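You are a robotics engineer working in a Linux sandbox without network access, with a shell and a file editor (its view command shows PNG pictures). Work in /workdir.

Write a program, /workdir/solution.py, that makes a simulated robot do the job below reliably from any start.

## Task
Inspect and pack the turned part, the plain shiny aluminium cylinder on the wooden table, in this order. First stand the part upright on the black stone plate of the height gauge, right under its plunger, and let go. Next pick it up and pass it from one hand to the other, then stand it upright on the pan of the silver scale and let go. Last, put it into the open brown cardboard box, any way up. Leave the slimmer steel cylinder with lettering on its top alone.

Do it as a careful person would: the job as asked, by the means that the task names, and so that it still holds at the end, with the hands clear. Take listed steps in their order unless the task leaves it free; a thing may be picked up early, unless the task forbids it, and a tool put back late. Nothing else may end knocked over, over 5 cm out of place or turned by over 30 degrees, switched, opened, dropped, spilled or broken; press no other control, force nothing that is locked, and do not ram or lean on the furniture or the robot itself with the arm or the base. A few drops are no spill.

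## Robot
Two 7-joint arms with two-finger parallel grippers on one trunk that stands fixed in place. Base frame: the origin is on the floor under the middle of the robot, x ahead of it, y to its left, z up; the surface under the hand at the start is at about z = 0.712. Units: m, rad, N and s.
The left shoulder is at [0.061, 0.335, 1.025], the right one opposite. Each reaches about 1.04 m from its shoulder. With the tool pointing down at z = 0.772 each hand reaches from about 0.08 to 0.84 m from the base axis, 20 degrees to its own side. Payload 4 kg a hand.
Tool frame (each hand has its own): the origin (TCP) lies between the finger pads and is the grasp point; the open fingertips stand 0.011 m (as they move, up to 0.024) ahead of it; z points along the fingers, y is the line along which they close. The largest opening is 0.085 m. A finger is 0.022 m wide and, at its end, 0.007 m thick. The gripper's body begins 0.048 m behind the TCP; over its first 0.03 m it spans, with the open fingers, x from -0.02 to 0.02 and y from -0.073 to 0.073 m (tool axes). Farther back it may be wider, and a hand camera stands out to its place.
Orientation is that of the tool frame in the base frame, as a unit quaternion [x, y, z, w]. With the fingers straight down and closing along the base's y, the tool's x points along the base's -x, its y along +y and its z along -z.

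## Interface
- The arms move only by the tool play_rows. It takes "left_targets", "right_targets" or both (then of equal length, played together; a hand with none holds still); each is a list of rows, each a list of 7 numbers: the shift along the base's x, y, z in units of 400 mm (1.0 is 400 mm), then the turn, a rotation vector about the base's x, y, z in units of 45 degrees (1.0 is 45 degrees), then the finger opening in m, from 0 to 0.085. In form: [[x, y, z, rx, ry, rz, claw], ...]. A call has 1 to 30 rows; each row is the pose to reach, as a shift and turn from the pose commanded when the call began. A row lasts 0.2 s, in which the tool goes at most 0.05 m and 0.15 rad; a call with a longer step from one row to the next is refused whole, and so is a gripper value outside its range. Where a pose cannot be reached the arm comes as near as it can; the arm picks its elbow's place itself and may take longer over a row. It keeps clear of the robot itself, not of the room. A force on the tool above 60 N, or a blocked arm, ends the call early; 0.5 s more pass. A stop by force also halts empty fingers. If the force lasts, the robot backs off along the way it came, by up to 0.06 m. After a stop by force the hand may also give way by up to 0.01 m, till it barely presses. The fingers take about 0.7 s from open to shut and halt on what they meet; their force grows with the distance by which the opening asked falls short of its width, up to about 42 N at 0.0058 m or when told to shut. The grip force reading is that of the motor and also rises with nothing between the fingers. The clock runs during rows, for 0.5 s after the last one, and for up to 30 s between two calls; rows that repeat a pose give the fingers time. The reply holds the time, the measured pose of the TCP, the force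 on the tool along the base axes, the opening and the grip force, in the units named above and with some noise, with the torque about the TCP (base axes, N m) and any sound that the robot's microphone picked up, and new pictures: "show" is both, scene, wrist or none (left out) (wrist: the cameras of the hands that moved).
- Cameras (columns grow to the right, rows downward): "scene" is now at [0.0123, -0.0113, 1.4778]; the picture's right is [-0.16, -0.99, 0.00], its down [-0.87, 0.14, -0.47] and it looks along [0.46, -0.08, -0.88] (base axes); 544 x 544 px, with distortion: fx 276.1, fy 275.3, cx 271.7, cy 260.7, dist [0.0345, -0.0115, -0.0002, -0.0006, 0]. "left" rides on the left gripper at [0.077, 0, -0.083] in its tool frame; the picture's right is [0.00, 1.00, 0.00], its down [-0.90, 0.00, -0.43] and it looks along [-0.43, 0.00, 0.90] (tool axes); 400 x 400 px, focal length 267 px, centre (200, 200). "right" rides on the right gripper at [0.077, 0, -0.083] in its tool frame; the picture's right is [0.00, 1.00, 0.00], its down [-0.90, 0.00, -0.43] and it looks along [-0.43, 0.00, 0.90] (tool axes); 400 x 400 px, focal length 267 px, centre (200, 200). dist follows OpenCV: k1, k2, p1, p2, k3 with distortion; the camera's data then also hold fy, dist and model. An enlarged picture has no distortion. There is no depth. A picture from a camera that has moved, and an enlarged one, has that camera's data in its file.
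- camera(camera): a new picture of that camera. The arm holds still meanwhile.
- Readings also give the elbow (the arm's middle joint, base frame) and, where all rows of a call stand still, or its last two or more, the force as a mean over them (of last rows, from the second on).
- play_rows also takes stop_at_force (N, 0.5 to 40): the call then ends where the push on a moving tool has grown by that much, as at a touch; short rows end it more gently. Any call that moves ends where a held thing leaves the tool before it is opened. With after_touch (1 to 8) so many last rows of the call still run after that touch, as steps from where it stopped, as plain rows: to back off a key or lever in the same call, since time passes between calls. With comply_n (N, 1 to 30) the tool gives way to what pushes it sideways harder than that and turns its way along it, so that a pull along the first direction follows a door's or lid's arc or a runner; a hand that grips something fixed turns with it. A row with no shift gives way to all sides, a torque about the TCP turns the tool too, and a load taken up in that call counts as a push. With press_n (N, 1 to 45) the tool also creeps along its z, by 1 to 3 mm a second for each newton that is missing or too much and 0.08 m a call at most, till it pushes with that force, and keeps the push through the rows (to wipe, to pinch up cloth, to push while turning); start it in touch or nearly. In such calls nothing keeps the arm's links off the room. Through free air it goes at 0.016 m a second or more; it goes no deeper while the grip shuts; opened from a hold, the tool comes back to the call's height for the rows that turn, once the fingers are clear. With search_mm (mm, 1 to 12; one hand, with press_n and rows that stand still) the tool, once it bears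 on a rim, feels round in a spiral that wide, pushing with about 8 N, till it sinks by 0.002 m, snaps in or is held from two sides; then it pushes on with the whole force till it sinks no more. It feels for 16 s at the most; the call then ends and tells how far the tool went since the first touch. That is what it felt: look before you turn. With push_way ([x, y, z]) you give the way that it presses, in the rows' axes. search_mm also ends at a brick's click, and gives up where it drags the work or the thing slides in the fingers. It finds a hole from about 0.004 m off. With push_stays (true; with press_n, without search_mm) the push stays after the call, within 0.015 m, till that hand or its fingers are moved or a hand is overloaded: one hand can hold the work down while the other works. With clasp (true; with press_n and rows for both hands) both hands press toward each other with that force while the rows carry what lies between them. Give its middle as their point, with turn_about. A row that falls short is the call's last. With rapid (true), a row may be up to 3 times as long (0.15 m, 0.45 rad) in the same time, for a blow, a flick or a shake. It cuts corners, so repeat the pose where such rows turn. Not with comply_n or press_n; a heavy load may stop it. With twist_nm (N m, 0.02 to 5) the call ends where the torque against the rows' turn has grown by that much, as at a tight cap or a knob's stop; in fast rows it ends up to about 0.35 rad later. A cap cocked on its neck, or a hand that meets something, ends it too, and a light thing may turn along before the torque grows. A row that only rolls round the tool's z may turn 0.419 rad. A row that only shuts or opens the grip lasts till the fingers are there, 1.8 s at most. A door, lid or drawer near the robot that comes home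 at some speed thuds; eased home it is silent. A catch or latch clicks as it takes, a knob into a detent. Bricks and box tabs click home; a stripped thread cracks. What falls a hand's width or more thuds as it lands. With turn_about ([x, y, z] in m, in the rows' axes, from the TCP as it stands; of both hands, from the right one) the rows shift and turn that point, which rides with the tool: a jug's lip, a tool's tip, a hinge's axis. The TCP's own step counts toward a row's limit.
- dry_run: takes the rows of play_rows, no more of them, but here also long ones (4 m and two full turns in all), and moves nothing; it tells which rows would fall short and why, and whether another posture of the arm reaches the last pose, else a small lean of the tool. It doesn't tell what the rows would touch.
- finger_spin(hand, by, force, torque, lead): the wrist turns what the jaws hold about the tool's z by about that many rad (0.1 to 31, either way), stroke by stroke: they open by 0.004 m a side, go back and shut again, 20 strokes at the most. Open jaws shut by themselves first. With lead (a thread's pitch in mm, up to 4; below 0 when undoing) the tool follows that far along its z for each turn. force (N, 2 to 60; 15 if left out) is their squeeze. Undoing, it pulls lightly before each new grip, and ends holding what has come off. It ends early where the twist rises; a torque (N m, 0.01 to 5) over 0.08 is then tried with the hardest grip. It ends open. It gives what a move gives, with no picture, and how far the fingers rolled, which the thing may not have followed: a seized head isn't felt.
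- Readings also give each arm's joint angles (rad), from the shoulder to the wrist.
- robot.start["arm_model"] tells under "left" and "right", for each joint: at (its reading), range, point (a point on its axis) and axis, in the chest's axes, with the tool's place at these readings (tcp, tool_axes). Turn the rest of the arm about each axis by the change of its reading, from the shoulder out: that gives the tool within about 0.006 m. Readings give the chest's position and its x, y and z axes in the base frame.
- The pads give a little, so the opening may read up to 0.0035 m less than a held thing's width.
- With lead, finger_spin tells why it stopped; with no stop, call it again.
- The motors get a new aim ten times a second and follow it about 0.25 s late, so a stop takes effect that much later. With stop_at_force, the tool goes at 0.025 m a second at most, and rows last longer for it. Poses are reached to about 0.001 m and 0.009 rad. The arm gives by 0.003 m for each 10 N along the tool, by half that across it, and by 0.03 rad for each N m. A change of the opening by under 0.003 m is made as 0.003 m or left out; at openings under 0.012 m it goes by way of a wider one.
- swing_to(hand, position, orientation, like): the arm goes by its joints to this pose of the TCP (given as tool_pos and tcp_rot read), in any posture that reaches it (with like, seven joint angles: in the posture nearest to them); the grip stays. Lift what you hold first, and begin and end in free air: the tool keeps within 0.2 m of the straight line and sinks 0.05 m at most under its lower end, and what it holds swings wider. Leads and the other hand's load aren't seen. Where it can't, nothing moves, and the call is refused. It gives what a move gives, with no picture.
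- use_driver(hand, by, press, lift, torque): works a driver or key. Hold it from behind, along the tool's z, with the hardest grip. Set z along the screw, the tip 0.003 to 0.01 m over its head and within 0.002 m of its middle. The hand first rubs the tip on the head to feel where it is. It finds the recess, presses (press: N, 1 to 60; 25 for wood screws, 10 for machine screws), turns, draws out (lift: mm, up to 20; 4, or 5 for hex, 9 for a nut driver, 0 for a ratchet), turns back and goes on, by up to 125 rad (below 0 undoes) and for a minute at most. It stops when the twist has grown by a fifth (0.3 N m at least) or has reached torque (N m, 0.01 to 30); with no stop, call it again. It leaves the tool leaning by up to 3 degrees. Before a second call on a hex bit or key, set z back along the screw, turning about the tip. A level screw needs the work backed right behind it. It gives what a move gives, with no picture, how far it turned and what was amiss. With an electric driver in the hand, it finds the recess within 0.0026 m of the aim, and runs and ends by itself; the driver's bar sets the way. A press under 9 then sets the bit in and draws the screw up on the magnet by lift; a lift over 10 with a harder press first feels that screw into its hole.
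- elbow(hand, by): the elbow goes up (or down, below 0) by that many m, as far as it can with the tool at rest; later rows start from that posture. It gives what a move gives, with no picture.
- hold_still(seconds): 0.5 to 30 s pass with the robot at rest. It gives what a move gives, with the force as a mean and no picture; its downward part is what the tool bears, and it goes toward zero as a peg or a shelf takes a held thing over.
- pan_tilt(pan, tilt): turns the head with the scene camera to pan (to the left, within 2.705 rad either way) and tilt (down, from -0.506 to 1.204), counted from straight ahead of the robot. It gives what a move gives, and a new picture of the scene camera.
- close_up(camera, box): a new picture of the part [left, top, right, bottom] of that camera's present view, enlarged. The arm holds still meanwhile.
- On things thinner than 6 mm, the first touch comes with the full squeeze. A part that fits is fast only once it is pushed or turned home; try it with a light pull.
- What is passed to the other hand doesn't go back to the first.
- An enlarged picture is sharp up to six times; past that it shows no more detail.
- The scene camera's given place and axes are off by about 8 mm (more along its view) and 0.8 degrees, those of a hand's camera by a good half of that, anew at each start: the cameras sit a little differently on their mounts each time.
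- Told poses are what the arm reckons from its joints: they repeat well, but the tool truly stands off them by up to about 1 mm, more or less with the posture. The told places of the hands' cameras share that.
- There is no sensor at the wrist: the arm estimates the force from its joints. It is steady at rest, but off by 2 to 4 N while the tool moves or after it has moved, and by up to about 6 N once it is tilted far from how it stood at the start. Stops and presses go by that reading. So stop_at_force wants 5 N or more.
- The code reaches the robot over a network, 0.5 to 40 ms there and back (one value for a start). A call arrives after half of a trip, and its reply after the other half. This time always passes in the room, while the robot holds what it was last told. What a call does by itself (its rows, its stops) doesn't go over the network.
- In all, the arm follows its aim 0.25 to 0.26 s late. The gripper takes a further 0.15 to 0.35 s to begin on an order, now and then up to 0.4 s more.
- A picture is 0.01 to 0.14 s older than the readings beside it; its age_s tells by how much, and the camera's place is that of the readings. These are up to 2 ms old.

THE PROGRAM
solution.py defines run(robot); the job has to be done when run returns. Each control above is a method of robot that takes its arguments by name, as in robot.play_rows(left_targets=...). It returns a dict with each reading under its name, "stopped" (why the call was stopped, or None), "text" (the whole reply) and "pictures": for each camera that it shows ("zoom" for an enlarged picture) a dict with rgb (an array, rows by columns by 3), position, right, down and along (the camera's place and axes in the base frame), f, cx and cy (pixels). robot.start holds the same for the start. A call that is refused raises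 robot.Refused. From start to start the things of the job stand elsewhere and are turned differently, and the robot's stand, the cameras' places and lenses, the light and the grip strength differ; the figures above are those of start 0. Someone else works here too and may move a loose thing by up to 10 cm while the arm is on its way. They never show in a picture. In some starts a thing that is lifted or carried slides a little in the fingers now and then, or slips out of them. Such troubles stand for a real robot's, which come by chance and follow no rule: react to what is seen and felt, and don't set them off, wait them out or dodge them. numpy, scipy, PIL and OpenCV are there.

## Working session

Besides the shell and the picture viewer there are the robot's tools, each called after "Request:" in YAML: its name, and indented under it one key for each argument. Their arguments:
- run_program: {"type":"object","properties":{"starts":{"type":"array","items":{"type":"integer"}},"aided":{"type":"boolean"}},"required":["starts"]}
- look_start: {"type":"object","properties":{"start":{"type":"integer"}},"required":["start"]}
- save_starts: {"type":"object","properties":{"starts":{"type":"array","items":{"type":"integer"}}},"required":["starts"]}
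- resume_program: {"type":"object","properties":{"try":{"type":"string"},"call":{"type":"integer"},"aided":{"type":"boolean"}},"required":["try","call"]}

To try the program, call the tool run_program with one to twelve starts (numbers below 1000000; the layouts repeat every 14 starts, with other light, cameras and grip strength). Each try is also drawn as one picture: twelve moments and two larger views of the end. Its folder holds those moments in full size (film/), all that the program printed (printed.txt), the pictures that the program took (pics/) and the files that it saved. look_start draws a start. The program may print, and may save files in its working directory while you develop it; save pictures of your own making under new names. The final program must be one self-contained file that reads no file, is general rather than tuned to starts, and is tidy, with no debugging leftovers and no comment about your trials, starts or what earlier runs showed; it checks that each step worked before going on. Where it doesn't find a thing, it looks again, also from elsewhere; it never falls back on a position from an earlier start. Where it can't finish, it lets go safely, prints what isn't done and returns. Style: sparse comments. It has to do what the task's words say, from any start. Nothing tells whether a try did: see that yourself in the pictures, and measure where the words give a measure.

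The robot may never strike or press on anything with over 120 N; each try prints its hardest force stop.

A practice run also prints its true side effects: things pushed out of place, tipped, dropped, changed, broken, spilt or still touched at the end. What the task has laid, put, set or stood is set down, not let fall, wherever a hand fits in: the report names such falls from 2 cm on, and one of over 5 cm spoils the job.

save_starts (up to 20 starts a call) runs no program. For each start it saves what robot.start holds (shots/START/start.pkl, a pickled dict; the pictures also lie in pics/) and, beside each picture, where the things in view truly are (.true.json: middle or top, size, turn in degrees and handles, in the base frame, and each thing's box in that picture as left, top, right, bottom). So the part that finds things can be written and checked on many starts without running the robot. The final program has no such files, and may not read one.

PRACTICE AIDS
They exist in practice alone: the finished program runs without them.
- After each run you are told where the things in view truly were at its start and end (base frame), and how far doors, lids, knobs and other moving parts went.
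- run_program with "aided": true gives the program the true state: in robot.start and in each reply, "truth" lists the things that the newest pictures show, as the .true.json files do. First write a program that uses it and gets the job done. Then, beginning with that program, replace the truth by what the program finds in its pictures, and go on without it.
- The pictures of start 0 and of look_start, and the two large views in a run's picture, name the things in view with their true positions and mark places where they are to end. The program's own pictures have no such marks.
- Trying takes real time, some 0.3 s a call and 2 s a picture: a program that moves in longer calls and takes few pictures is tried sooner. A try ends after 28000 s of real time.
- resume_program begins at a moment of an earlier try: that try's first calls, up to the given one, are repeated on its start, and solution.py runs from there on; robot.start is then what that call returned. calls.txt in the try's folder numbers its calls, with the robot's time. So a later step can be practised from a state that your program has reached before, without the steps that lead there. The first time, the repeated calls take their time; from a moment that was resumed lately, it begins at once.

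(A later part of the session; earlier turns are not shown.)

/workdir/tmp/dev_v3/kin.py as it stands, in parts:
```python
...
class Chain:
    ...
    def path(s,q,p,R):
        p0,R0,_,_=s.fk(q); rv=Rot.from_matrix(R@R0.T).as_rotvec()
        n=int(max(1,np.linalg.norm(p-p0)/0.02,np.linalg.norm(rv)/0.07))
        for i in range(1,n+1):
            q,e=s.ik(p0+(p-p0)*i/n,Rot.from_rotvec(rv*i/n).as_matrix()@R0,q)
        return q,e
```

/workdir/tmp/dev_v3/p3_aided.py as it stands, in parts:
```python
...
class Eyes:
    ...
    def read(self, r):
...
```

```bash
cd /workdir; cat > dev/steps.py <<'E'
import sys,glob,os,cv2,numpy as np
cols=[]
for run in sorted(glob.glob('/workdir/runs/%s_start*'%sys.argv[1])):
    calls=[l.split() for l in open(run+'/calls.txt') if l.split() and l.split()[0].isdigit()]
    pics=sorted((int(os.path.basename(p).split('_')[0]),p) for p in glob.glob(run+'/pics/*.png') if p.endswith(('left.png','right.png')))
    conf=[dict(pics).get(int(c[0])+1) for c in calls if c[-1]=='hold_still']
    g=[p for p in conf if p.endswith('left.png')][-1]; w=[p for p in conf if p.endswith('right.png')][-1]
    kw=int(os.path.basename(w).split('_')[0]); kg=int(os.path.basename(g).split('_')[0])
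    # last left picture that is directly followed by only right pictures for a while
    seq=[p for k,p in pics if kg<k<kw]
    hs=[seq[i] for i in range(len(seq)-5) if seq[i].endswith('left.png') and all(q.endswith('right.png') for q in seq[i+1:i+5])]
    h=hs[0] if hs else [p for p in seq if p.endswith('left.png')][-1]
    ims=[]
    for p in (g,h,w,pics[-1][1]):
        im=cv2.resize(cv2.imread(p),(250,250)); cv2.putText(im,run[-3:]+':'+os.path.basename(p)[:5],(4,16),0,0.55,(255,0,0),2); ims.append(im)
    cols.append(np.hstack(ims))
while len(cols)%2: cols.append(np.zeros_like(cols[0]))
cv2.imwrite('/workdir/tmp/a.png',np.vstack([np.hstack(cols[i:i+2]) for i in range(0,len(cols),2)]))
E
python3 dev/steps.py 035
```

```text
Traceback (most recent call last):
  File "/workdir/dev/steps.py", line 7, in <module>
    g=[p for p in conf if p.endswith('left.png')][-1]; w=[p for p in conf if p.endswith('right.png')][-1]
                          ^^^^^^^^^^
AttributeError: 'NoneType' object has no attribute 'endswith'
```

View /workdir/tmp/a.png

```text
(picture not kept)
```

```bash
cd /workdir; for s in 201 202 204; do ls runs/035_start$s/pics | grep png | tr '\n' ' '; echo; grep -c camera runs/035_start$s/calls.txt; grep -A1 hold_still runs/035_start$s/calls.txt; done
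```

```text
000_left.png 000_right.png 000_scene.png 012_scene.png 013_zoom.png 014_zoom.png 015_zoom.png 020_right.png 025_right.png 033_left.png 038_left.png 042_left.png 044_left.png 046_left.png 049_left.png 052_left.png 054_left.png 057_left.png 059_left.png 061_left.png 066_left.png 076_left.png 078_left.png 081_left.png 083_left.png 089_left.png 092_left.png 094_left.png 096_left.png 098_left.png 101_left.png 107_left.png 109_left.png 111_left.png 113_left.png 115_left.png 119_left.png 121_left.png 127_right.png 129_right.png 131_right.png 133_right.png 153_scene.png 154_zoom.png 155_zoom.png 156_zoom.png 161_right.png 165_right.png 172_left.png 177_left.png 181_left.png 188_right.png 190_right.png 192_right.png 195_right.png 197_right.png 199_right.png 201_right.png 204_right.png 205_right.png 209_right.png 213_right.png 215_right.png 217_right.png 220_right.png 223_right.png 225_right.png 227_right.png 229_right.png 231_right.png 233_right.png 235_right.png 237_right.png 238_right.png 243_right.png 255_right.png 
65
72 134.6 s hold_still
73 134.6 s camera
--
183 308.1 s hold_still
184 308.1 s camera
000_left.png 000_right.png 000_scene.png 012_scene.png 013_zoom.png 014_zoom.png 015_zoom.png 020_right.png 027_right.png 034_left.png 040_left.png 045_left.png 047_left.png 049_left.png 052_left.png 054_left.png 056_left.png 059_left.png 062_left.png 064_left.png 066_left.png 069_left.png 071_left.png 076_left.png 086_left.png 088_left.png 090_left.png 093_left.png 099_left.png 101_left.png 103_left.png 106_left.png 108_left.png 110_left.png 116_left.png 118_left.png 120_left.png 122_left.png 126_left.png 128_left.png 134_right.png 136_right.png 138_right.png 140_right.png 142_right.png 144_right.png 147_right.png 148_right.png 152_right.png 157_right.png 168_right.png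 171_right.png 173_right.png 176_right.png 178_right.png 180_right.png 183_right.png 185_right.png 187_right.png 188_right.png 192_right.png 201_right.png 
55
80 146.4 s hold_still
81 146.4 s camera
--
132 203.8 s hold_still
133 203.8 s camera
000_left.png 000_right.png 000_scene.png 012_scene.png 013_zoom.png 014_zoom.png 015_zoom.png 020_right.png 025_right.png 028_right.png 037_left.png 040_left.png 045_left.png 047_left.png 050_left.png 053_left.png 056_left.png 058_left.png 072_scene.png 073_zoom.png 074_zoom.png 075_zoom.png 080_right.png 085_right.png 093_left.png 096_left.png 100_left.png 104_left.png 107_left.png 109_left.png 123_scene.png 124_zoom.png 125_zoom.png 126_zoom.png 131_right.png 135_right.png 143_left.png 147_left.png 150_left.png 154_left.png 156_left.png 159_left.png 163_left.png 165_left.png 167_left.png 170_left.png 173_left.png 175_left.png 177_left.png 181_left.png 189_left.png 191_left.png 193_left.png 195_left.png 201_left.png 203_left.png 205_left.png 207_left.png 209_left.png 212_left.png 217_left.png 219_left.png 221_left.png 223_left.png 226_left.png 228_left.png 234_right.png 236_right.png 238_right.png 240_right.png 242_right.png 244_right.png 245_right.png 250_right.png 254_right.png 264_right.png 266_right.png 268_right.png 271_right.png 273_right.png 275_right.png 277_right.png 280_right.png 282_right.png 284_right.png 285_right.png 289_right.png 297_right.png 
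73
172 310.7 s hold_still
173 310.8 s camera
--
222 369.5 s hold_still
223 369.5 s camera
```

```bash
cd /workdir; python3 - <<'E'
s=open('dev/steps.py').read()
s=s.replace("""    conf=[dict(pics).get(int(c[0])+1) for c in calls if c[-1]=='hold_still']
""","""    pics=[p for p in pics if p[0]>0]; shots=[int(c[0]) for c in calls if c[-1]=='camera']; assert len(shots)==len(pics)
    conf=[pics[shots.index(int(c[0])+1)][1] for c in calls if c[-1]=='hold_still']
""")
open('dev/steps.py','w').write(s)
E
python3 dev/steps.py 035 && echo written
```

```text
written
```

View /workdir/tmp/a.png

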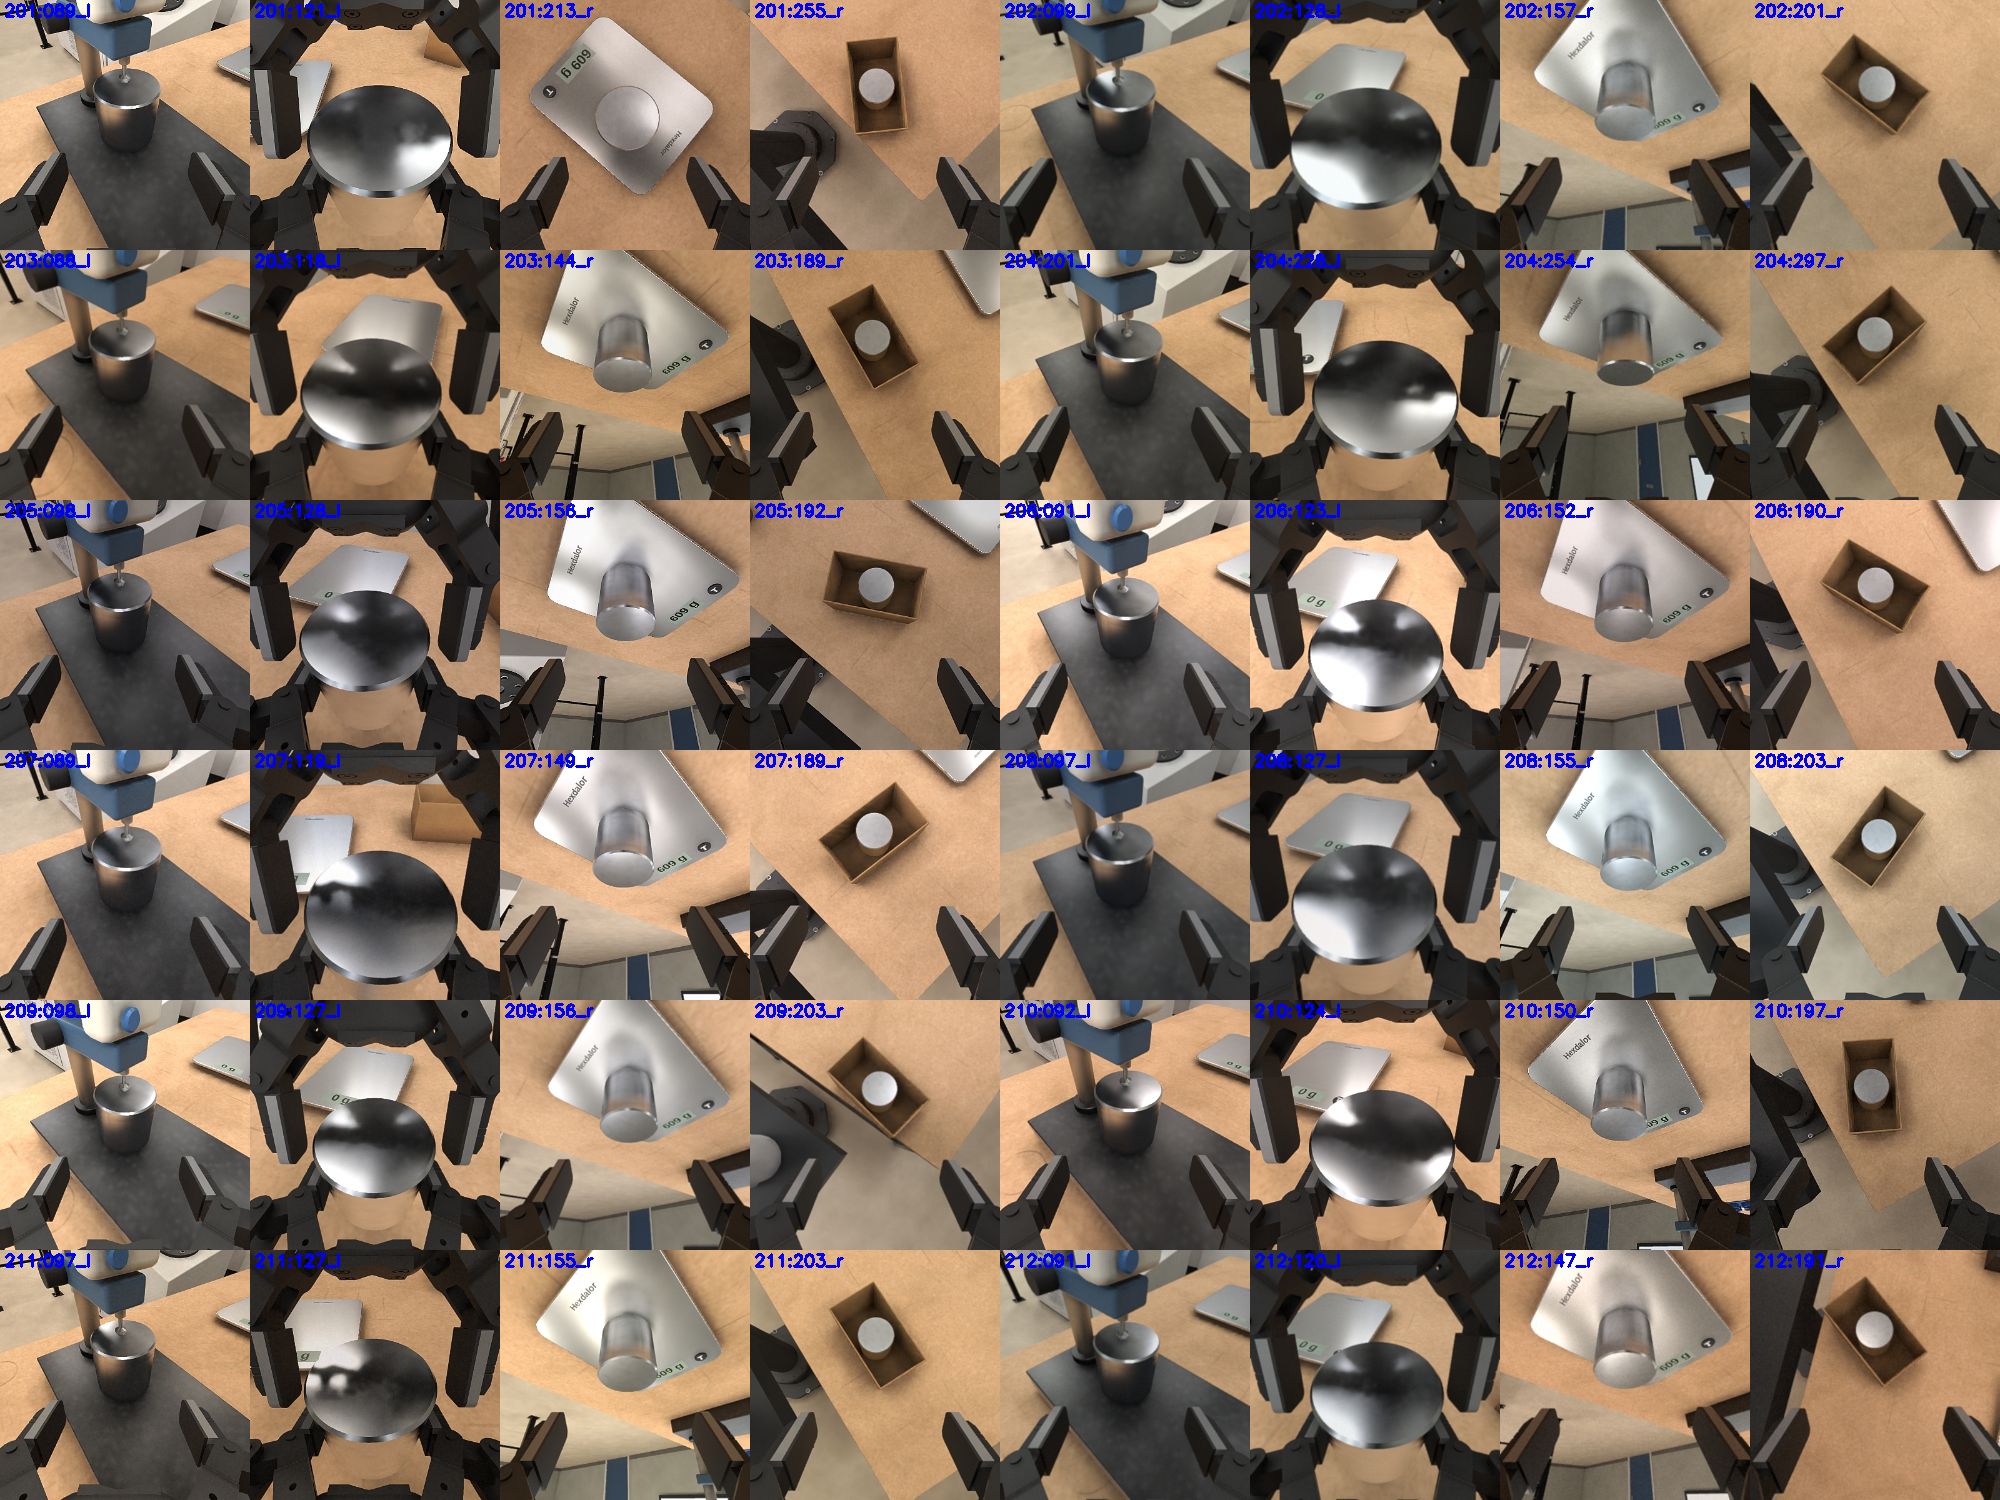

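Request:
run_program:
  starts: [213,214,215,216,217,218,219,220,221,222,223,224]

```text
start 213: the program ran to its end; ended at 275 s after 169 calls; force stops 0; side effects: none; picture: runs/036_start213/film.png
truly, at the start (base frame, m): turned aluminium part middle [0.375, 0.069, 0.746], turned 5.0 degrees; measuring spot top [0.705, 0.236, 0.752], turned 180.0 degrees; bench scale pan top [0.69, -0.182, 0.73], turned 180.0 degrees; small shipping box middle [0.442, -0.278, 0.751], turned -157.0 degrees; zero button middle [0.692, 0.248, 0.89], slid to -0.0 (shut 0.0, open 0.004); steel setting master middle [0.35, 0.216, 0.746], turned 180.0 degrees; bench scale tare button middle [0.635, -0.078, 0.731], slid to -0.0 (shut 0.0, open 0.002); bench scale middle [0.69, -0.164, 0.721], turned 180.0 degrees; gauge plunger middle [0.71, 0.236, 0.831], slid to -0.0 (shut 0.0, open 0.01); height gauge middle [0.67, 0.236, 0.832], turned 180.0 degrees
truly, at the end (base frame, m): turned aluminium part middle [0.442, -0.279, 0.75], turned -151.0 degrees; measuring spot top [0.705, 0.236, 0.752], turned 180.0 degrees; bench scale pan top [0.69, -0.182, 0.73], turned 180.0 degrees; small shipping box middle [0.442, -0.278, 0.751], turned -157.0 degrees; steel setting master middle [0.35, 0.216, 0.746], turned 180.0 degrees
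truly, parts that move: zero button slides from 0 (shut) to 4 (open) mm: -0 at the start, -0 to -0 on the way, -0 at the end; bench scale tare button slides from 0 (shut) to 2 (open) mm: -0 at the start, -0 to -0 on the way, -0 at the end; gauge plunger slides from 0 (shut) to 10 (open) mm: -0 at the start, -0 to 0.8 on the way, -0 at the end
Done.

start 214: the program ran to its end; ended at 454 s after 271 calls; force stops 0; side effects: none; picture: runs/036_start214/film.png
truly, at the start (base frame, m): turned aluminium part middle [0.418, -0.076, 0.746], turned 132.0 degrees; measuring spot top [0.685, 0.22, 0.752], turned 180.0 degrees; bench scale pan top [0.67, -0.198, 0.73], turned 180.0 degrees; small shipping box middle [0.425, -0.354, 0.751], turned -23.0 degrees; steel setting master middle [0.33, 0.2, 0.746], turned 180.0 degrees; bench scale tare button middle [0.615, -0.094, 0.731], slid to -0.0 (shut 0.0, open 0.002); height gauge middle [0.65, 0.22, 0.832], turned 180.0 degrees; bench scale middle [0.67, -0.18, 0.721], turned 180.0 degrees
truly, at the end (base frame, m): turned aluminium part middle [0.426, -0.355, 0.75], turned 86.0 degrees; measuring spot top [0.685, 0.22, 0.752], turned 180.0 degrees; bench scale pan top [0.67, -0.198, 0.73], turned 180.0 degrees; small shipping box middle [0.425, -0.354, 0.751], turned -23.0 degrees
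truly, parts that move: bench scale tare button slides from 0 (shut) to 2 (open) mm: -0 at the start, -0 to -0 on the way, -0 at the end; zero button slides from 0 (shut) to 4 (open) mm: -0 at the start, -0 to -0 on the way, -0 at the end; gauge plunger slides from 0 (shut) to 10 (open) mm: -0 at the start, -0 to 0.8 on the way, -0 at the end
Trouble: the part has slid in the left hand
Trouble: the part has slid in the right hand
Done.

start 215: the program ran to its end; ended at 270 s after 176 calls; force stops 0; side effects: none; picture: runs/036_start215/film.png
truly, at the start (base frame, m): turned aluminium part middle [0.555, 0.156, 0.746], turned 138.0 degrees; measuring spot top [0.855, 0.374, 0.752], turned 180.0 degrees; bench scale pan top [0.84, -0.044, 0.73], turned 180.0 degrees; small shipping box middle [0.446, -0.223, 0.751], turned -128.0 degrees; steel setting master middle [0.5, 0.354, 0.746], turned 180.0 degrees; bench scale tare button middle [0.785, 0.06, 0.731], slid to -0.0 (shut 0.0, open 0.002); gauge plunger middle [0.86, 0.374, 0.831], slid to -0.0 (shut 0.0, open 0.01)
truly, at the end (base frame, m): turned aluminium part middle [0.445, -0.223, 0.75], turned -11.0 degrees; measuring spot top [0.855, 0.374, 0.752], turned 180.0 degrees; bench scale pan top [0.84, -0.044, 0.73], turned 180.0 degrees; small shipping box middle [0.446, -0.223, 0.751], turned -128.0 degrees; steel setting master middle [0.5, 0.354, 0.746], turned 180.0 degrees
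truly, parts that move: bench scale tare button slides from 0 (shut) to 2 (open) mm: -0 at the start, -0 to -0 on the way, -0 at the end; gauge plunger slides from 0 (shut) to 10 (open) mm: -0 at the start, -0 to 0.8 on the way, -0 at the end; zero button slides from 0 (shut) to 4 (open) mm: -0 at the start, -0 to -0 on the way, -0 at the end
Done.

start 216: the program ran to its end; ended at 416 s after 248 calls; force stops 0; side effects: none; picture: runs/036_start216/film.png
truly, at the start (base frame, m): turned aluminium part middle [0.562, 0.087, 0.746], turned -179.0 degrees; measuring spot top [0.705, 0.288, 0.752], turned -180.0 degrees; bench scale pan top [0.69, -0.13, 0.73], turned 180.0 degrees; small shipping box middle [0.398, -0.386, 0.751], turned -76.0 degrees; steel setting master middle [0.35, 0.268, 0.746], turned 180.0 degrees; bench scale middle [0.69, -0.112, 0.721], turned 180.0 degrees; bench scale tare button middle [0.635, -0.026, 0.731], slid to -0.0 (shut 0.0, open 0.002)
truly, at the end (base frame, m): turned aluminium part middle [0.394, -0.387, 0.75], turned 127.0 degrees; measuring spot top [0.705, 0.288, 0.752], turned -180.0 degrees; bench scale pan top [0.69, -0.13, 0.73], turned 180.0 degrees; small shipping box middle [0.398, -0.386, 0.751], turned -76.0 degrees; steel setting master middle [0.35, 0.268, 0.746], turned 180.0 degrees
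truly, parts that move: bench scale tare button slides from 0 (shut) to 2 (open) mm: -0 at the start, -0 to -0 on the way, -0 at the end; zero button slides from 0 (shut) to 4 (open) mm: -0 at the start, -0 to -0 on the way, -0 at the end; gauge plunger slides from 0 (shut) to 10 (open) mm: -0 at the start, -0 to 0.8 on the way, -0 at the end
Trouble: the part slipped out of the left hand
Done.

start 217: the program ran to its end; ended at 255 s after 171 calls; force stops 0; side effects: none; picture: runs/036_start217/film.png
truly, at the start (base frame, m): turned aluminium part middle [0.497, -0.051, 0.746], turned -179.0 degrees; measuring spot top [0.724, 0.12, 0.752], turned -180.0 degrees; bench scale pan top [0.709, -0.298, 0.73], turned 180.0 degrees; small shipping box middle [0.383, -0.327, 0.751], turned 91.0 degrees; zero button middle [0.711, 0.132, 0.89], slid to -0.0 (shut 0.0, open 0.004); gauge plunger middle [0.729, 0.12, 0.831], slid to -0.0 (shut 0.0, open 0.01); height gauge middle [0.689, 0.12, 0.832], turned -180.0 degrees; steel setting master middle [0.369, 0.1, 0.746], turned 180.0 degrees; bench scale tare button middle [0.654, -0.194, 0.731], slid to -0.0 (shut 0.0, open 0.002)
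truly, at the end (base frame, m): turned aluminium part middle [0.384, -0.328, 0.75], turned 65.0 degrees; measuring spot top [0.724, 0.12, 0.752], turned -180.0 degrees; bench scale pan top [0.709, -0.298, 0.73], turned -180.0 degrees; small shipping box middle [0.383, -0.327, 0.751], turned 91.0 degrees
truly, parts that move: zero button slides from 0 (shut) to 4 (open) mm: -0 at the start, -0 to -0 on the way, -0 at the end; gauge plunger slides from 0 (shut) to 10 (open) mm: -0 at the start, -0 to 0.8 on the way, -0 at the end; bench scale tare button slides from 0 (shut) to 2 (open) mm: -0 at the start, -0 to -0 on the way, -0 at the end
Done.

start 218: the program ran to its end; ended at 250 s after 172 calls; force stops 0; side effects: none; picture: runs/036_start218/film.png
truly, at the start (base frame, m): turned aluminium part middle [0.726, -0.092, 0.746], turned -146.0 degrees; measuring spot top [0.887, 0.22, 0.752], turned 180.0 degrees; bench scale pan top [0.872, -0.198, 0.73], turned 180.0 degrees; small shipping box middle [0.441, -0.146, 0.751], turned -172.0 degrees; steel setting master middle [0.532, 0.2, 0.746], turned 180.0 degrees
truly, at the end (base frame, m): turned aluminium part middle [0.44, -0.147, 0.75], turned -157.0 degrees; measuring spot top [0.887, 0.22, 0.752], turned 180.0 degrees; bench scale pan top [0.872, -0.198, 0.73], turned 180.0 degrees; small shipping box middle [0.441, -0.146, 0.751], turned -172.0 degrees
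truly, parts that move: bench scale tare button slides from 0 (shut) to 2 (open) mm: -0 at the start, -0 to -0 on the way, -0 at the end; gauge plunger slides from 0 (shut) to 10 (open) mm: -0 at the start, -0 to 0.8 on the way, -0 at the end; zero button slides from 0 (shut) to 4 (open) mm: -0 at the start, -0 to -0 on the way, -0 at the end
Done.

start 219: the program ran to its end; ended at 255 s after 166 calls; force stops 0; side effects: none; picture: runs/036_start219/film.png
truly, at the start (base frame, m): turned aluminium part middle [0.389, -0.009, 0.746], turned 121.0 degrees; measuring spot top [0.755, 0.098, 0.752], turned 180.0 degrees; bench scale pan top [0.74, -0.32, 0.73], turned 180.0 degrees; small shipping box middle [0.445, -0.276, 0.751], turned -63.0 degrees; steel setting master middle [0.4, 0.078, 0.746], turned 180.0 degrees; zero button middle [0.742, 0.11, 0.89], slid to -0.0 (shut 0.0, open 0.004); bench scale tare button middle [0.685, -0.216, 0.731], slid to -0.0 (shut 0.0, open 0.002); bench scale middle [0.74, -0.302, 0.721], turned 180.0 degrees; gauge plunger middle [0.76, 0.098, 0.831], slid to -0.0 (shut 0.0, open 0.01); height gauge middle [0.72, 0.098, 0.832], turned 180.0 degrees
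truly, at the end (base frame, m): turned aluminium part middle [0.446, -0.277, 0.75], turned 41.0 degrees; measuring spot top [0.755, 0.098, 0.752], turned 180.0 degrees; bench scale pan top [0.74, -0.32, 0.73], turned 180.0 degrees; small shipping box middle [0.445, -0.276, 0.751], turned -63.0 degrees
truly, parts that move: zero button slides from 0 (shut) to 4 (open) mm: -0 at the start, -0 to -0 on the way, -0 at the end; bench scale tare button slides from 0 (shut) to 2 (open) mm: -0 at the start, -0 to -0 on the way, -0 at the end; gauge plunger slides from 0 (shut) to 10 (open) mm: -0 at the start, -0 to 0.8 on the way, -0 at the end
Done.

start 220: the program ran to its end; ended at 263 s after 180 calls; force stops 0; side effects: none; picture: runs/036_start220/film.png
truly, at the start (base frame, m): turned aluminium part middle [0.401, -0.086, 0.746], turned 76.0 degrees; measuring spot top [0.755, 0.115, 0.752], turned 180.0 degrees; bench scale pan top [0.74, -0.303, 0.73], turned 180.0 degrees; small shipping box middle [0.438, -0.324, 0.751], turned -59.0 degrees; zero button middle [0.742, 0.127, 0.89], slid to -0.0 (shut 0.0, open 0.004); gauge plunger middle [0.76, 0.115, 0.831], slid to -0.0 (shut 0.0, open 0.01); bench scale tare button middle [0.685, -0.199, 0.731], slid to -0.0 (shut 0.0, open 0.002); steel setting master middle [0.4, 0.095, 0.746], turned 180.0 degrees; bench scale middle [0.74, -0.285, 0.721], turned 180.0 degrees; height gauge middle [0.72, 0.115, 0.832], turned 180.0 degrees
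truly, at the end (base frame, m): turned aluminium part middle [0.439, -0.326, 0.75], turned -5.0 degrees; measuring spot top [0.755, 0.115, 0.752], turned 180.0 degrees; bench scale pan top [0.74, -0.303, 0.73], turned 180.0 degrees; small shipping box middle [0.438, -0.324, 0.751], turned -59.0 degrees
truly, parts that move: zero button slides from 0 (shut) to 4 (open) mm: -0 at the start, -0 to -0 on the way, -0 at the end; gauge plunger slides from 0 (shut) to 10 (open) mm: -0 at the start, -0 to 0.9 on the way, -0 at the end; bench scale tare button slides from 0 (shut) to 2 (open) mm: -0 at the start, -0 to -0 on the way, -0 at the end
Done.

start 221: the program ran to its end; ended at 267 s after 170 calls; force stops 0; side effects: none; picture: runs/036_start221/film.png
truly, at the start (base frame, m): turned aluminium part middle [0.691, 0.118, 0.746], turned 179.0 degrees; measuring spot top [0.805, 0.252, 0.752], turned 180.0 degrees; bench scale pan top [0.79, -0.166, 0.73], turned 180.0 degrees; small shipping box middle [0.495, -0.216, 0.751], turned 173.0 degrees; steel setting master middle [0.45, 0.232, 0.746], turned 180.0 degrees; zero button middle [0.792, 0.264, 0.89], slid to -0.0 (shut 0.0, open 0.004); gauge plunger middle [0.81, 0.252, 0.831], slid to -0.0 (shut 0.0, open 0.01); height gauge middle [0.77, 0.252, 0.832], turned 180.0 degrees
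truly, at the end (base frame, m): turned aluminium part middle [0.493, -0.216, 0.75], turned 149.0 degrees; measuring spot top [0.805, 0.252, 0.752], turned 180.0 degrees; bench scale pan top [0.79, -0.166, 0.73], turned 180.0 degrees; small shipping box middle [0.495, -0.216, 0.751], turned 173.0 degrees; steel setting master middle [0.45, 0.232, 0.746], turned 180.0 degrees
truly, parts that move: zero button slides from 0 (shut) to 4 (open) mm: -0 at the start, -0 to -0 on the way, -0 at the end; gauge plunger slides from 0 (shut) to 10 (open) mm: -0 at the start, -0 to 0.8 on the way, -0 at the end; bench scale tare button slides from 0 (shut) to 2 (open) mm: -0 at the start, -0 to -0 on the way, -0 at the end
Done.

start 222: the program ran to its end; ended at 475 s after 278 calls; force stops 0; side effects: none; picture: runs/036_start222/film.png
truly, at the start (base frame, m): turned aluminium part middle [0.518, -0.075, 0.746], turned -73.0 degrees; measuring spot top [0.755, 0.214, 0.752], turned 180.0 degrees; bench scale pan top [0.74, -0.204, 0.73], turned 180.0 degrees; small shipping box middle [0.404, -0.358, 0.751], turned -160.0 degrees; steel setting master middle [0.4, 0.194, 0.746], turned 180.0 degrees; zero button middle [0.742, 0.226, 0.89], slid to -0.0 (shut 0.0, open 0.004); gauge plunger middle [0.76, 0.214, 0.831], slid to -0.0 (shut 0.0, open 0.01); height gauge middle [0.72, 0.214, 0.832], turned 180.0 degrees
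truly, at the end (base frame, m): turned aluminium part middle [0.405, -0.359, 0.75], turned 169.0 degrees; measuring spot top [0.755, 0.214, 0.752], turned 180.0 degrees; bench scale pan top [0.74, -0.204, 0.73], turned 180.0 degrees; small shipping box middle [0.404, -0.358, 0.751], turned -160.0 degrees
truly, parts that move: zero button slides from 0 (shut) to 4 (open) mm: -0 at the start, -0 to -0 on the way, -0 at the end; gauge plunger slides from 0 (shut) to 10 (open) mm: -0 at the start, -0 to 0.9 on the way, -0 at the end; bench scale tare button slides from 0 (shut) to 2 (open) mm: -0 at the start, -0 to -0 on the way, -0 at the end
Trouble: the part has slid in the right hand
Trouble: the part has slid in the right hand
Done.

start 223: the program ran to its end; ended at 404 s after 252 calls; force stops 0; side effects: none; picture: runs/036_start223/film.png
truly, at the start (base frame, m): turned aluminium part middle [0.45, -0.044, 0.746], turned -140.0 degrees; measuring spot top [0.717, 0.22, 0.752], turned 180.0 degrees; bench scale pan top [0.702, -0.198, 0.73], turned 180.0 degrees; small shipping box middle [0.307, -0.445, 0.751], turned 81.0 degrees; zero button middle [0.704, 0.232, 0.89], slid to -0.0 (shut 0.0, open 0.004); steel setting master middle [0.362, 0.2, 0.746], turned 180.0 degrees; gauge plunger middle [0.722, 0.22, 0.831], slid to -0.0 (shut 0.0, open 0.01); bench scale middle [0.702, -0.18, 0.721], turned 180.0 degrees
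truly, at the end (base frame, m): turned aluminium part middle [0.306, -0.442, 0.75], turned 40.0 degrees; measuring spot top [0.717, 0.22, 0.752], turned 180.0 degrees; bench scale pan top [0.702, -0.198, 0.73], turned 180.0 degrees; small shipping box middle [0.307, -0.445, 0.751], turned 81.0 degrees
truly, parts that move: zero button slides from 0 (shut) to 4 (open) mm: -0 at the start, -0 to -0 on the way, -0 at the end; gauge plunger slides from 0 (shut) to 10 (open) mm: -0 at the start, -0 to 0.8 on the way, -0 at the end; bench scale tare button slides from 0 (shut) to 2 (open) mm: -0 at the start, -0 to -0 on the way, -0 at the end
Trouble: the part has slid in the right hand
Done.

start 224: the program ran to its end; ended at 489 s after 288 calls; force stops 0; side effects: none; picture: runs/036_start224/film.png
truly, at the start (base frame, m): turned aluminium part middle [0.387, 0.115, 0.746], turned 160.0 degrees; measuring spot top [0.65, 0.32, 0.752], turned 180.0 degrees; bench scale pan top [0.635, -0.098, 0.73], turned 180.0 degrees; small shipping box middle [0.371, -0.329, 0.751], turned -114.0 degrees; bench scale tare button middle [0.58, 0.006, 0.731], slid to -0.0 (shut 0.0, open 0.002); steel setting master middle [0.295, 0.3, 0.746], turned 180.0 degrees; height gauge middle [0.615, 0.32, 0.832], turned 180.0 degrees; bench scale middle [0.635, -0.08, 0.721], turned 180.0 degrees
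truly, at the end (base frame, m): turned aluminium part middle [0.371, -0.329, 0.75], turned 54.0 degrees; measuring spot top [0.65, 0.32, 0.752], turned 180.0 degrees; bench scale pan top [0.635, -0.098, 0.73], turned 180.0 degrees; small shipping box middle [0.371, -0.329, 0.751], turned -114.0 degrees; steel setting master middle [0.295, 0.3, 0.746], turned 180.0 degrees; height gauge middle [0.615, 0.32, 0.832], turned 180.0 degrees
truly, parts that move: bench scale tare button slides from 0 (shut) to 2 (open) mm: -0 at the start, -0 to -0 on the way, -0 at the end; zero button slides from 0 (shut) to 4 (open) mm: -0 at the start, -0 to -0 on the way, -0 at the end; gauge plunger slides from 0 (shut) to 10 (open) mm: -0 at the start, -0 to 0.8 on the way, -0 at the end
Trouble: the part has slid in the left hand
Trouble: the part has slid in the right hand
Done.
```

```bash
cd /workdir; python3 dev/steps.py 036 && echo written; cmp solution.py tmp/final_v2.py && cmp solution.py runs/036_start224/solution.py && echo same
```

```text
written
same
```

View /workdir/tmp/a.png

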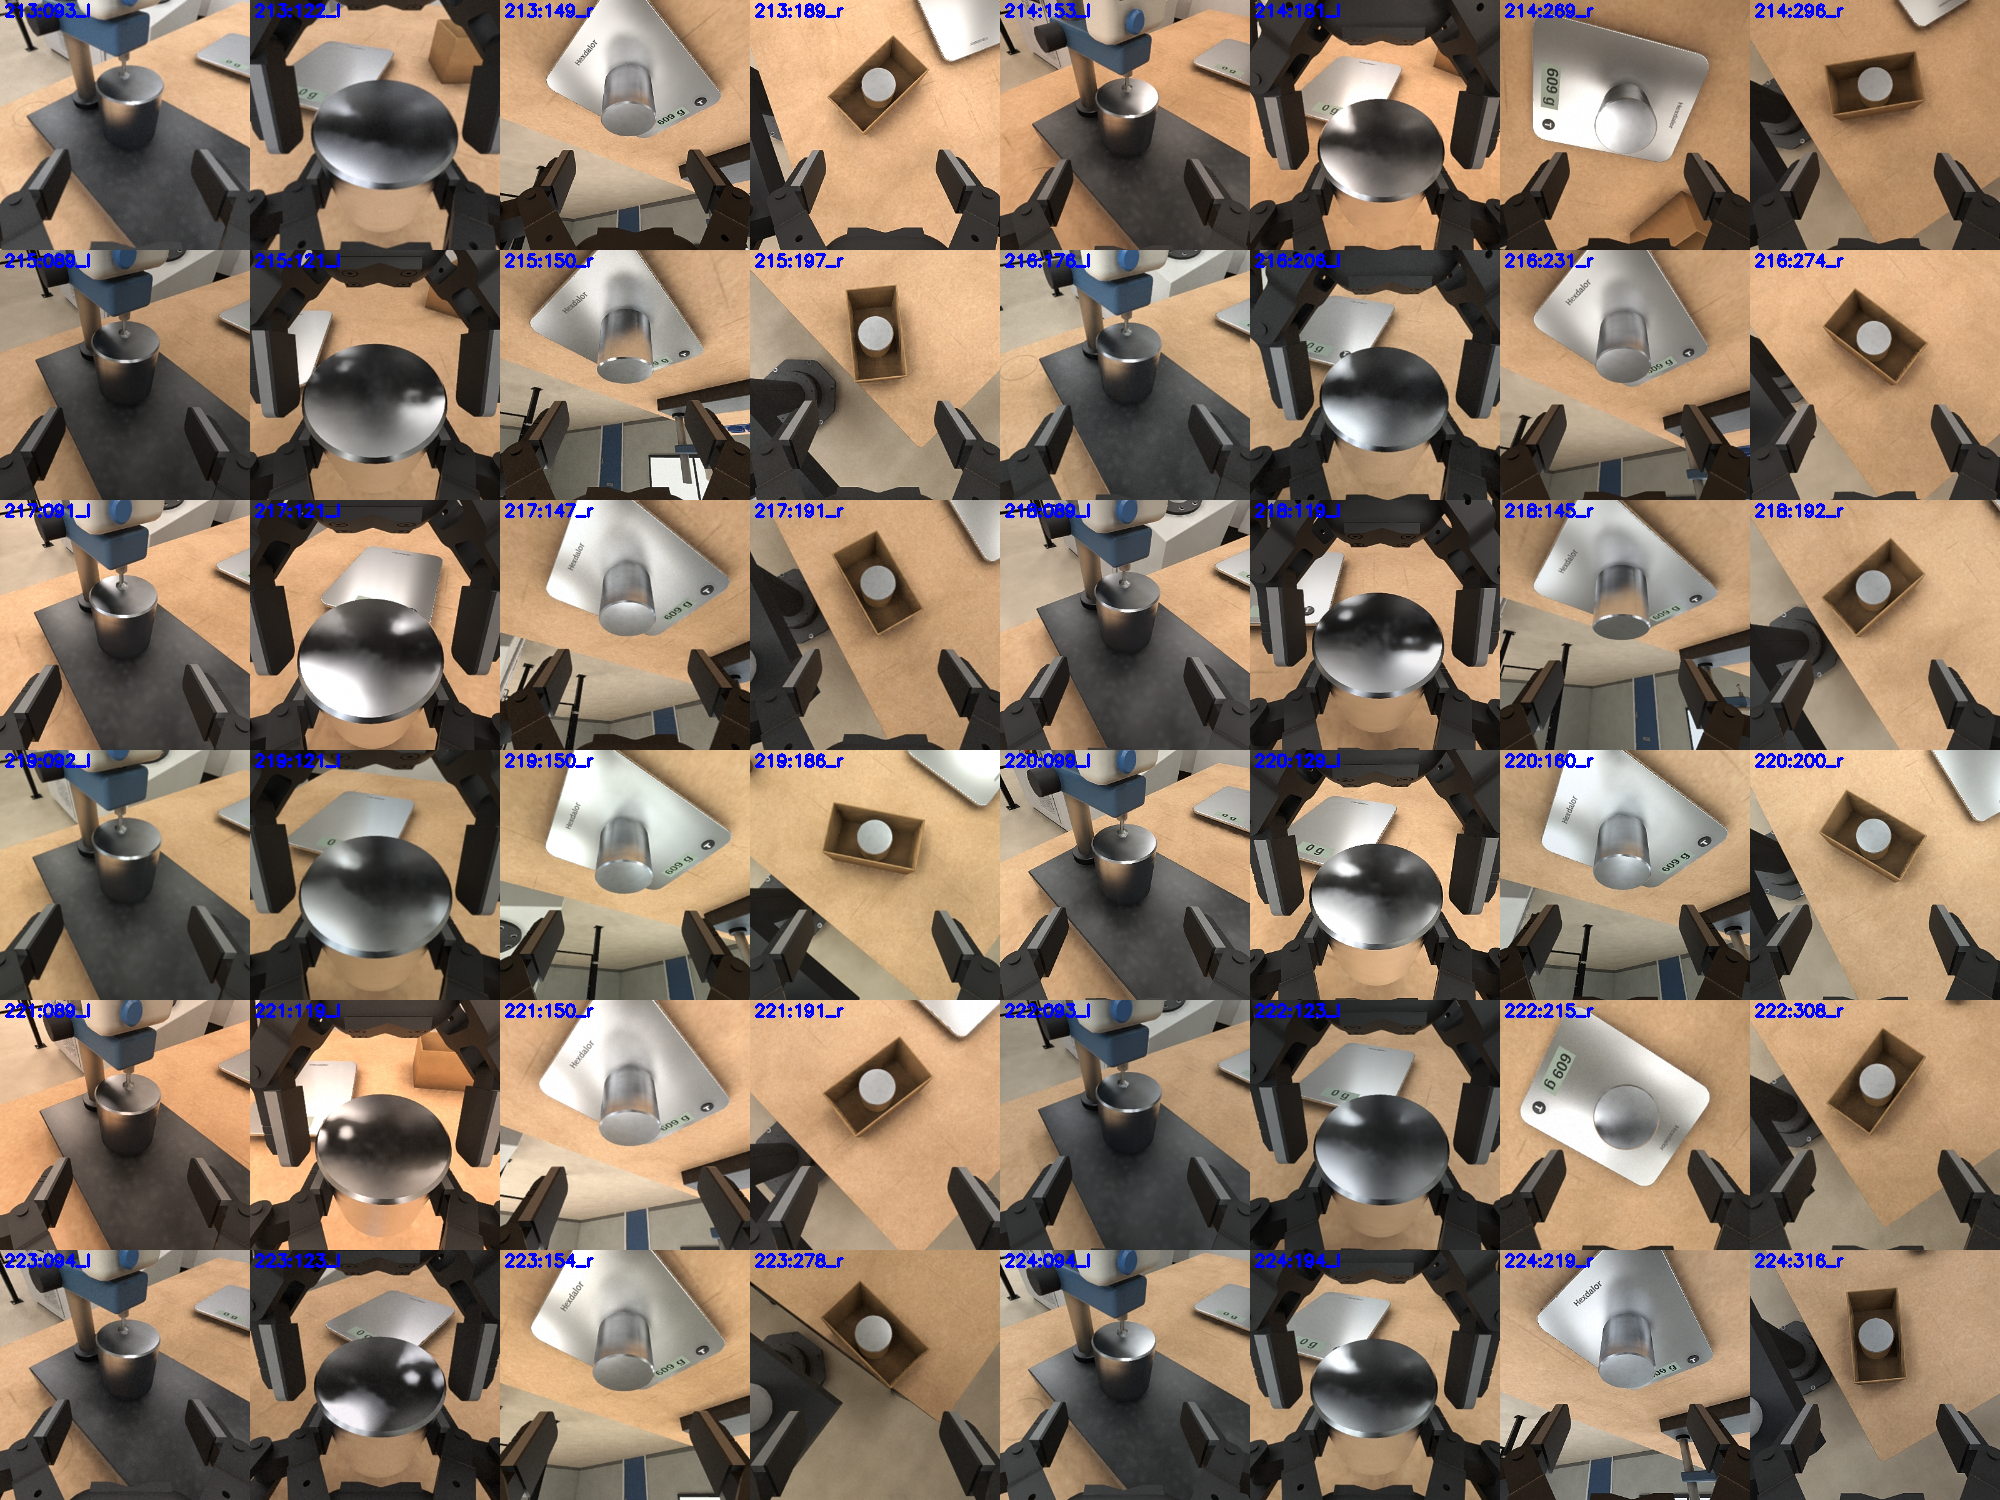

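```bash
cd /workdir; python3 - <<'E'
import glob,os,cv2,numpy as np
rows=[]
for run in ('035_start201','035_start204','036_start214','036_start216','036_start222','036_start223','036_start224'):
    pics=sorted((int(os.path.basename(p).split('_')[0]),p) for p in glob.glob('runs/%s/pics/*.png'%run))
    pics=[p for p in pics if p[0]>0]
    sc=[i for i,(k,p) in enumerate(pics) if p.endswith('scene.png')][1:]
    for i in sc:
        ims=[]
        for p in (pics[i-1][1],pics[i+2][1]):
            im=cv2.imread(p)
            if 'zoom' in p: h=im.shape[0]; im=im[int(h*.1):int(h*.9),int(h*.1):int(h*.9)]
            im=cv2.resize(im,(330,330)); cv2.putText(im,run[-3:]+':'+os.path.basename(p)[:5],(4,18),0,0.6,(255,0,0),2); ims.append(im)
        rows.append(np.hstack(ims))
print(len(rows))
while len(rows)%3: rows.append(np.zeros_like(rows[0]))
cv2.imwrite('tmp/b.png',np.vstack([np.hstack(rows[i:i+3]) for i in range(0,len(rows),3)]))
E
```

```text
11
```

View /workdir/tmp/b.png

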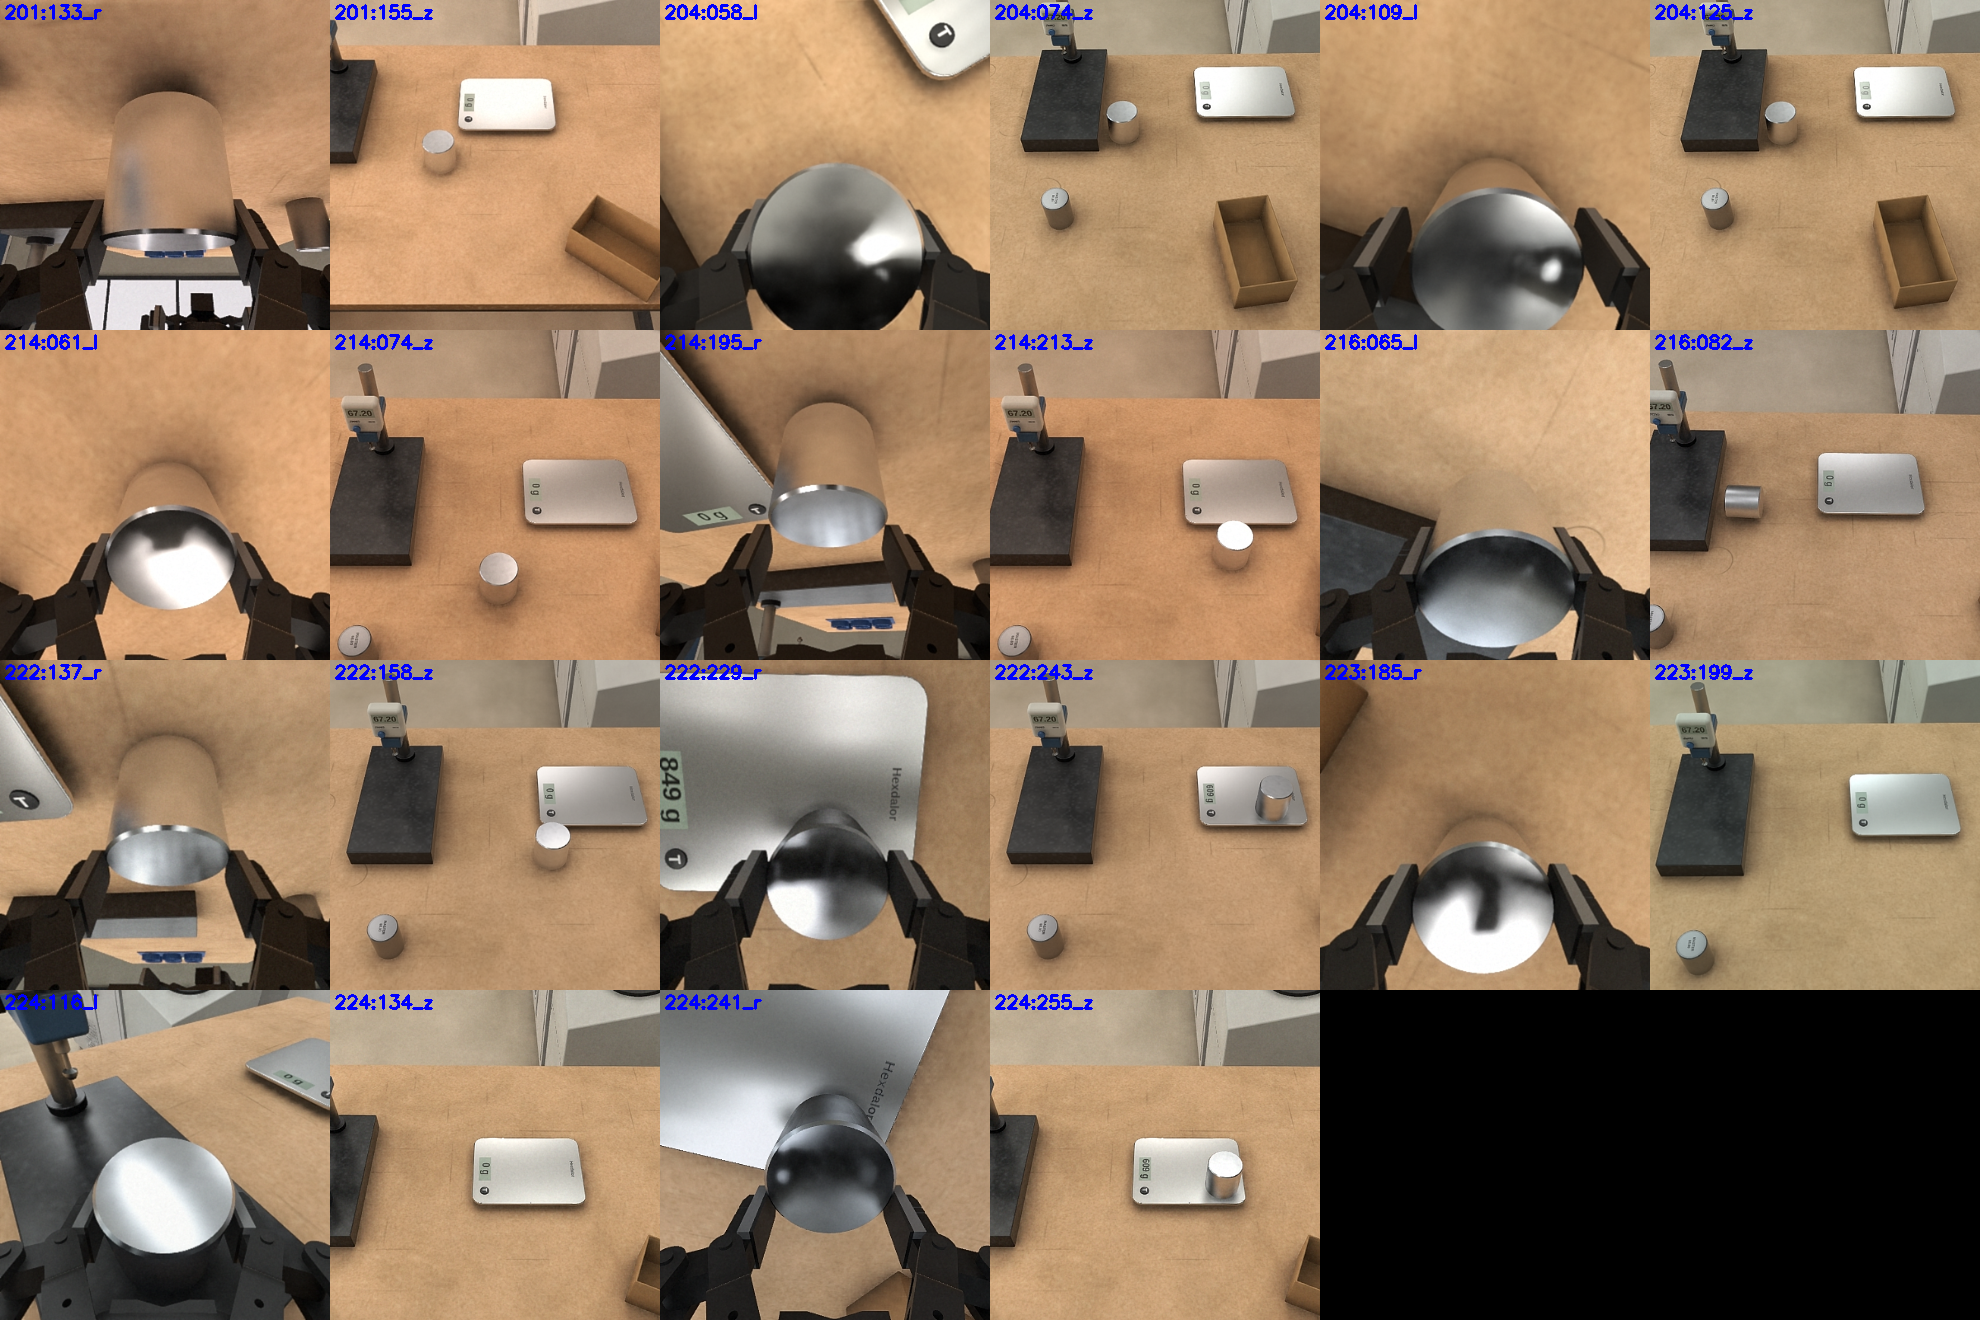

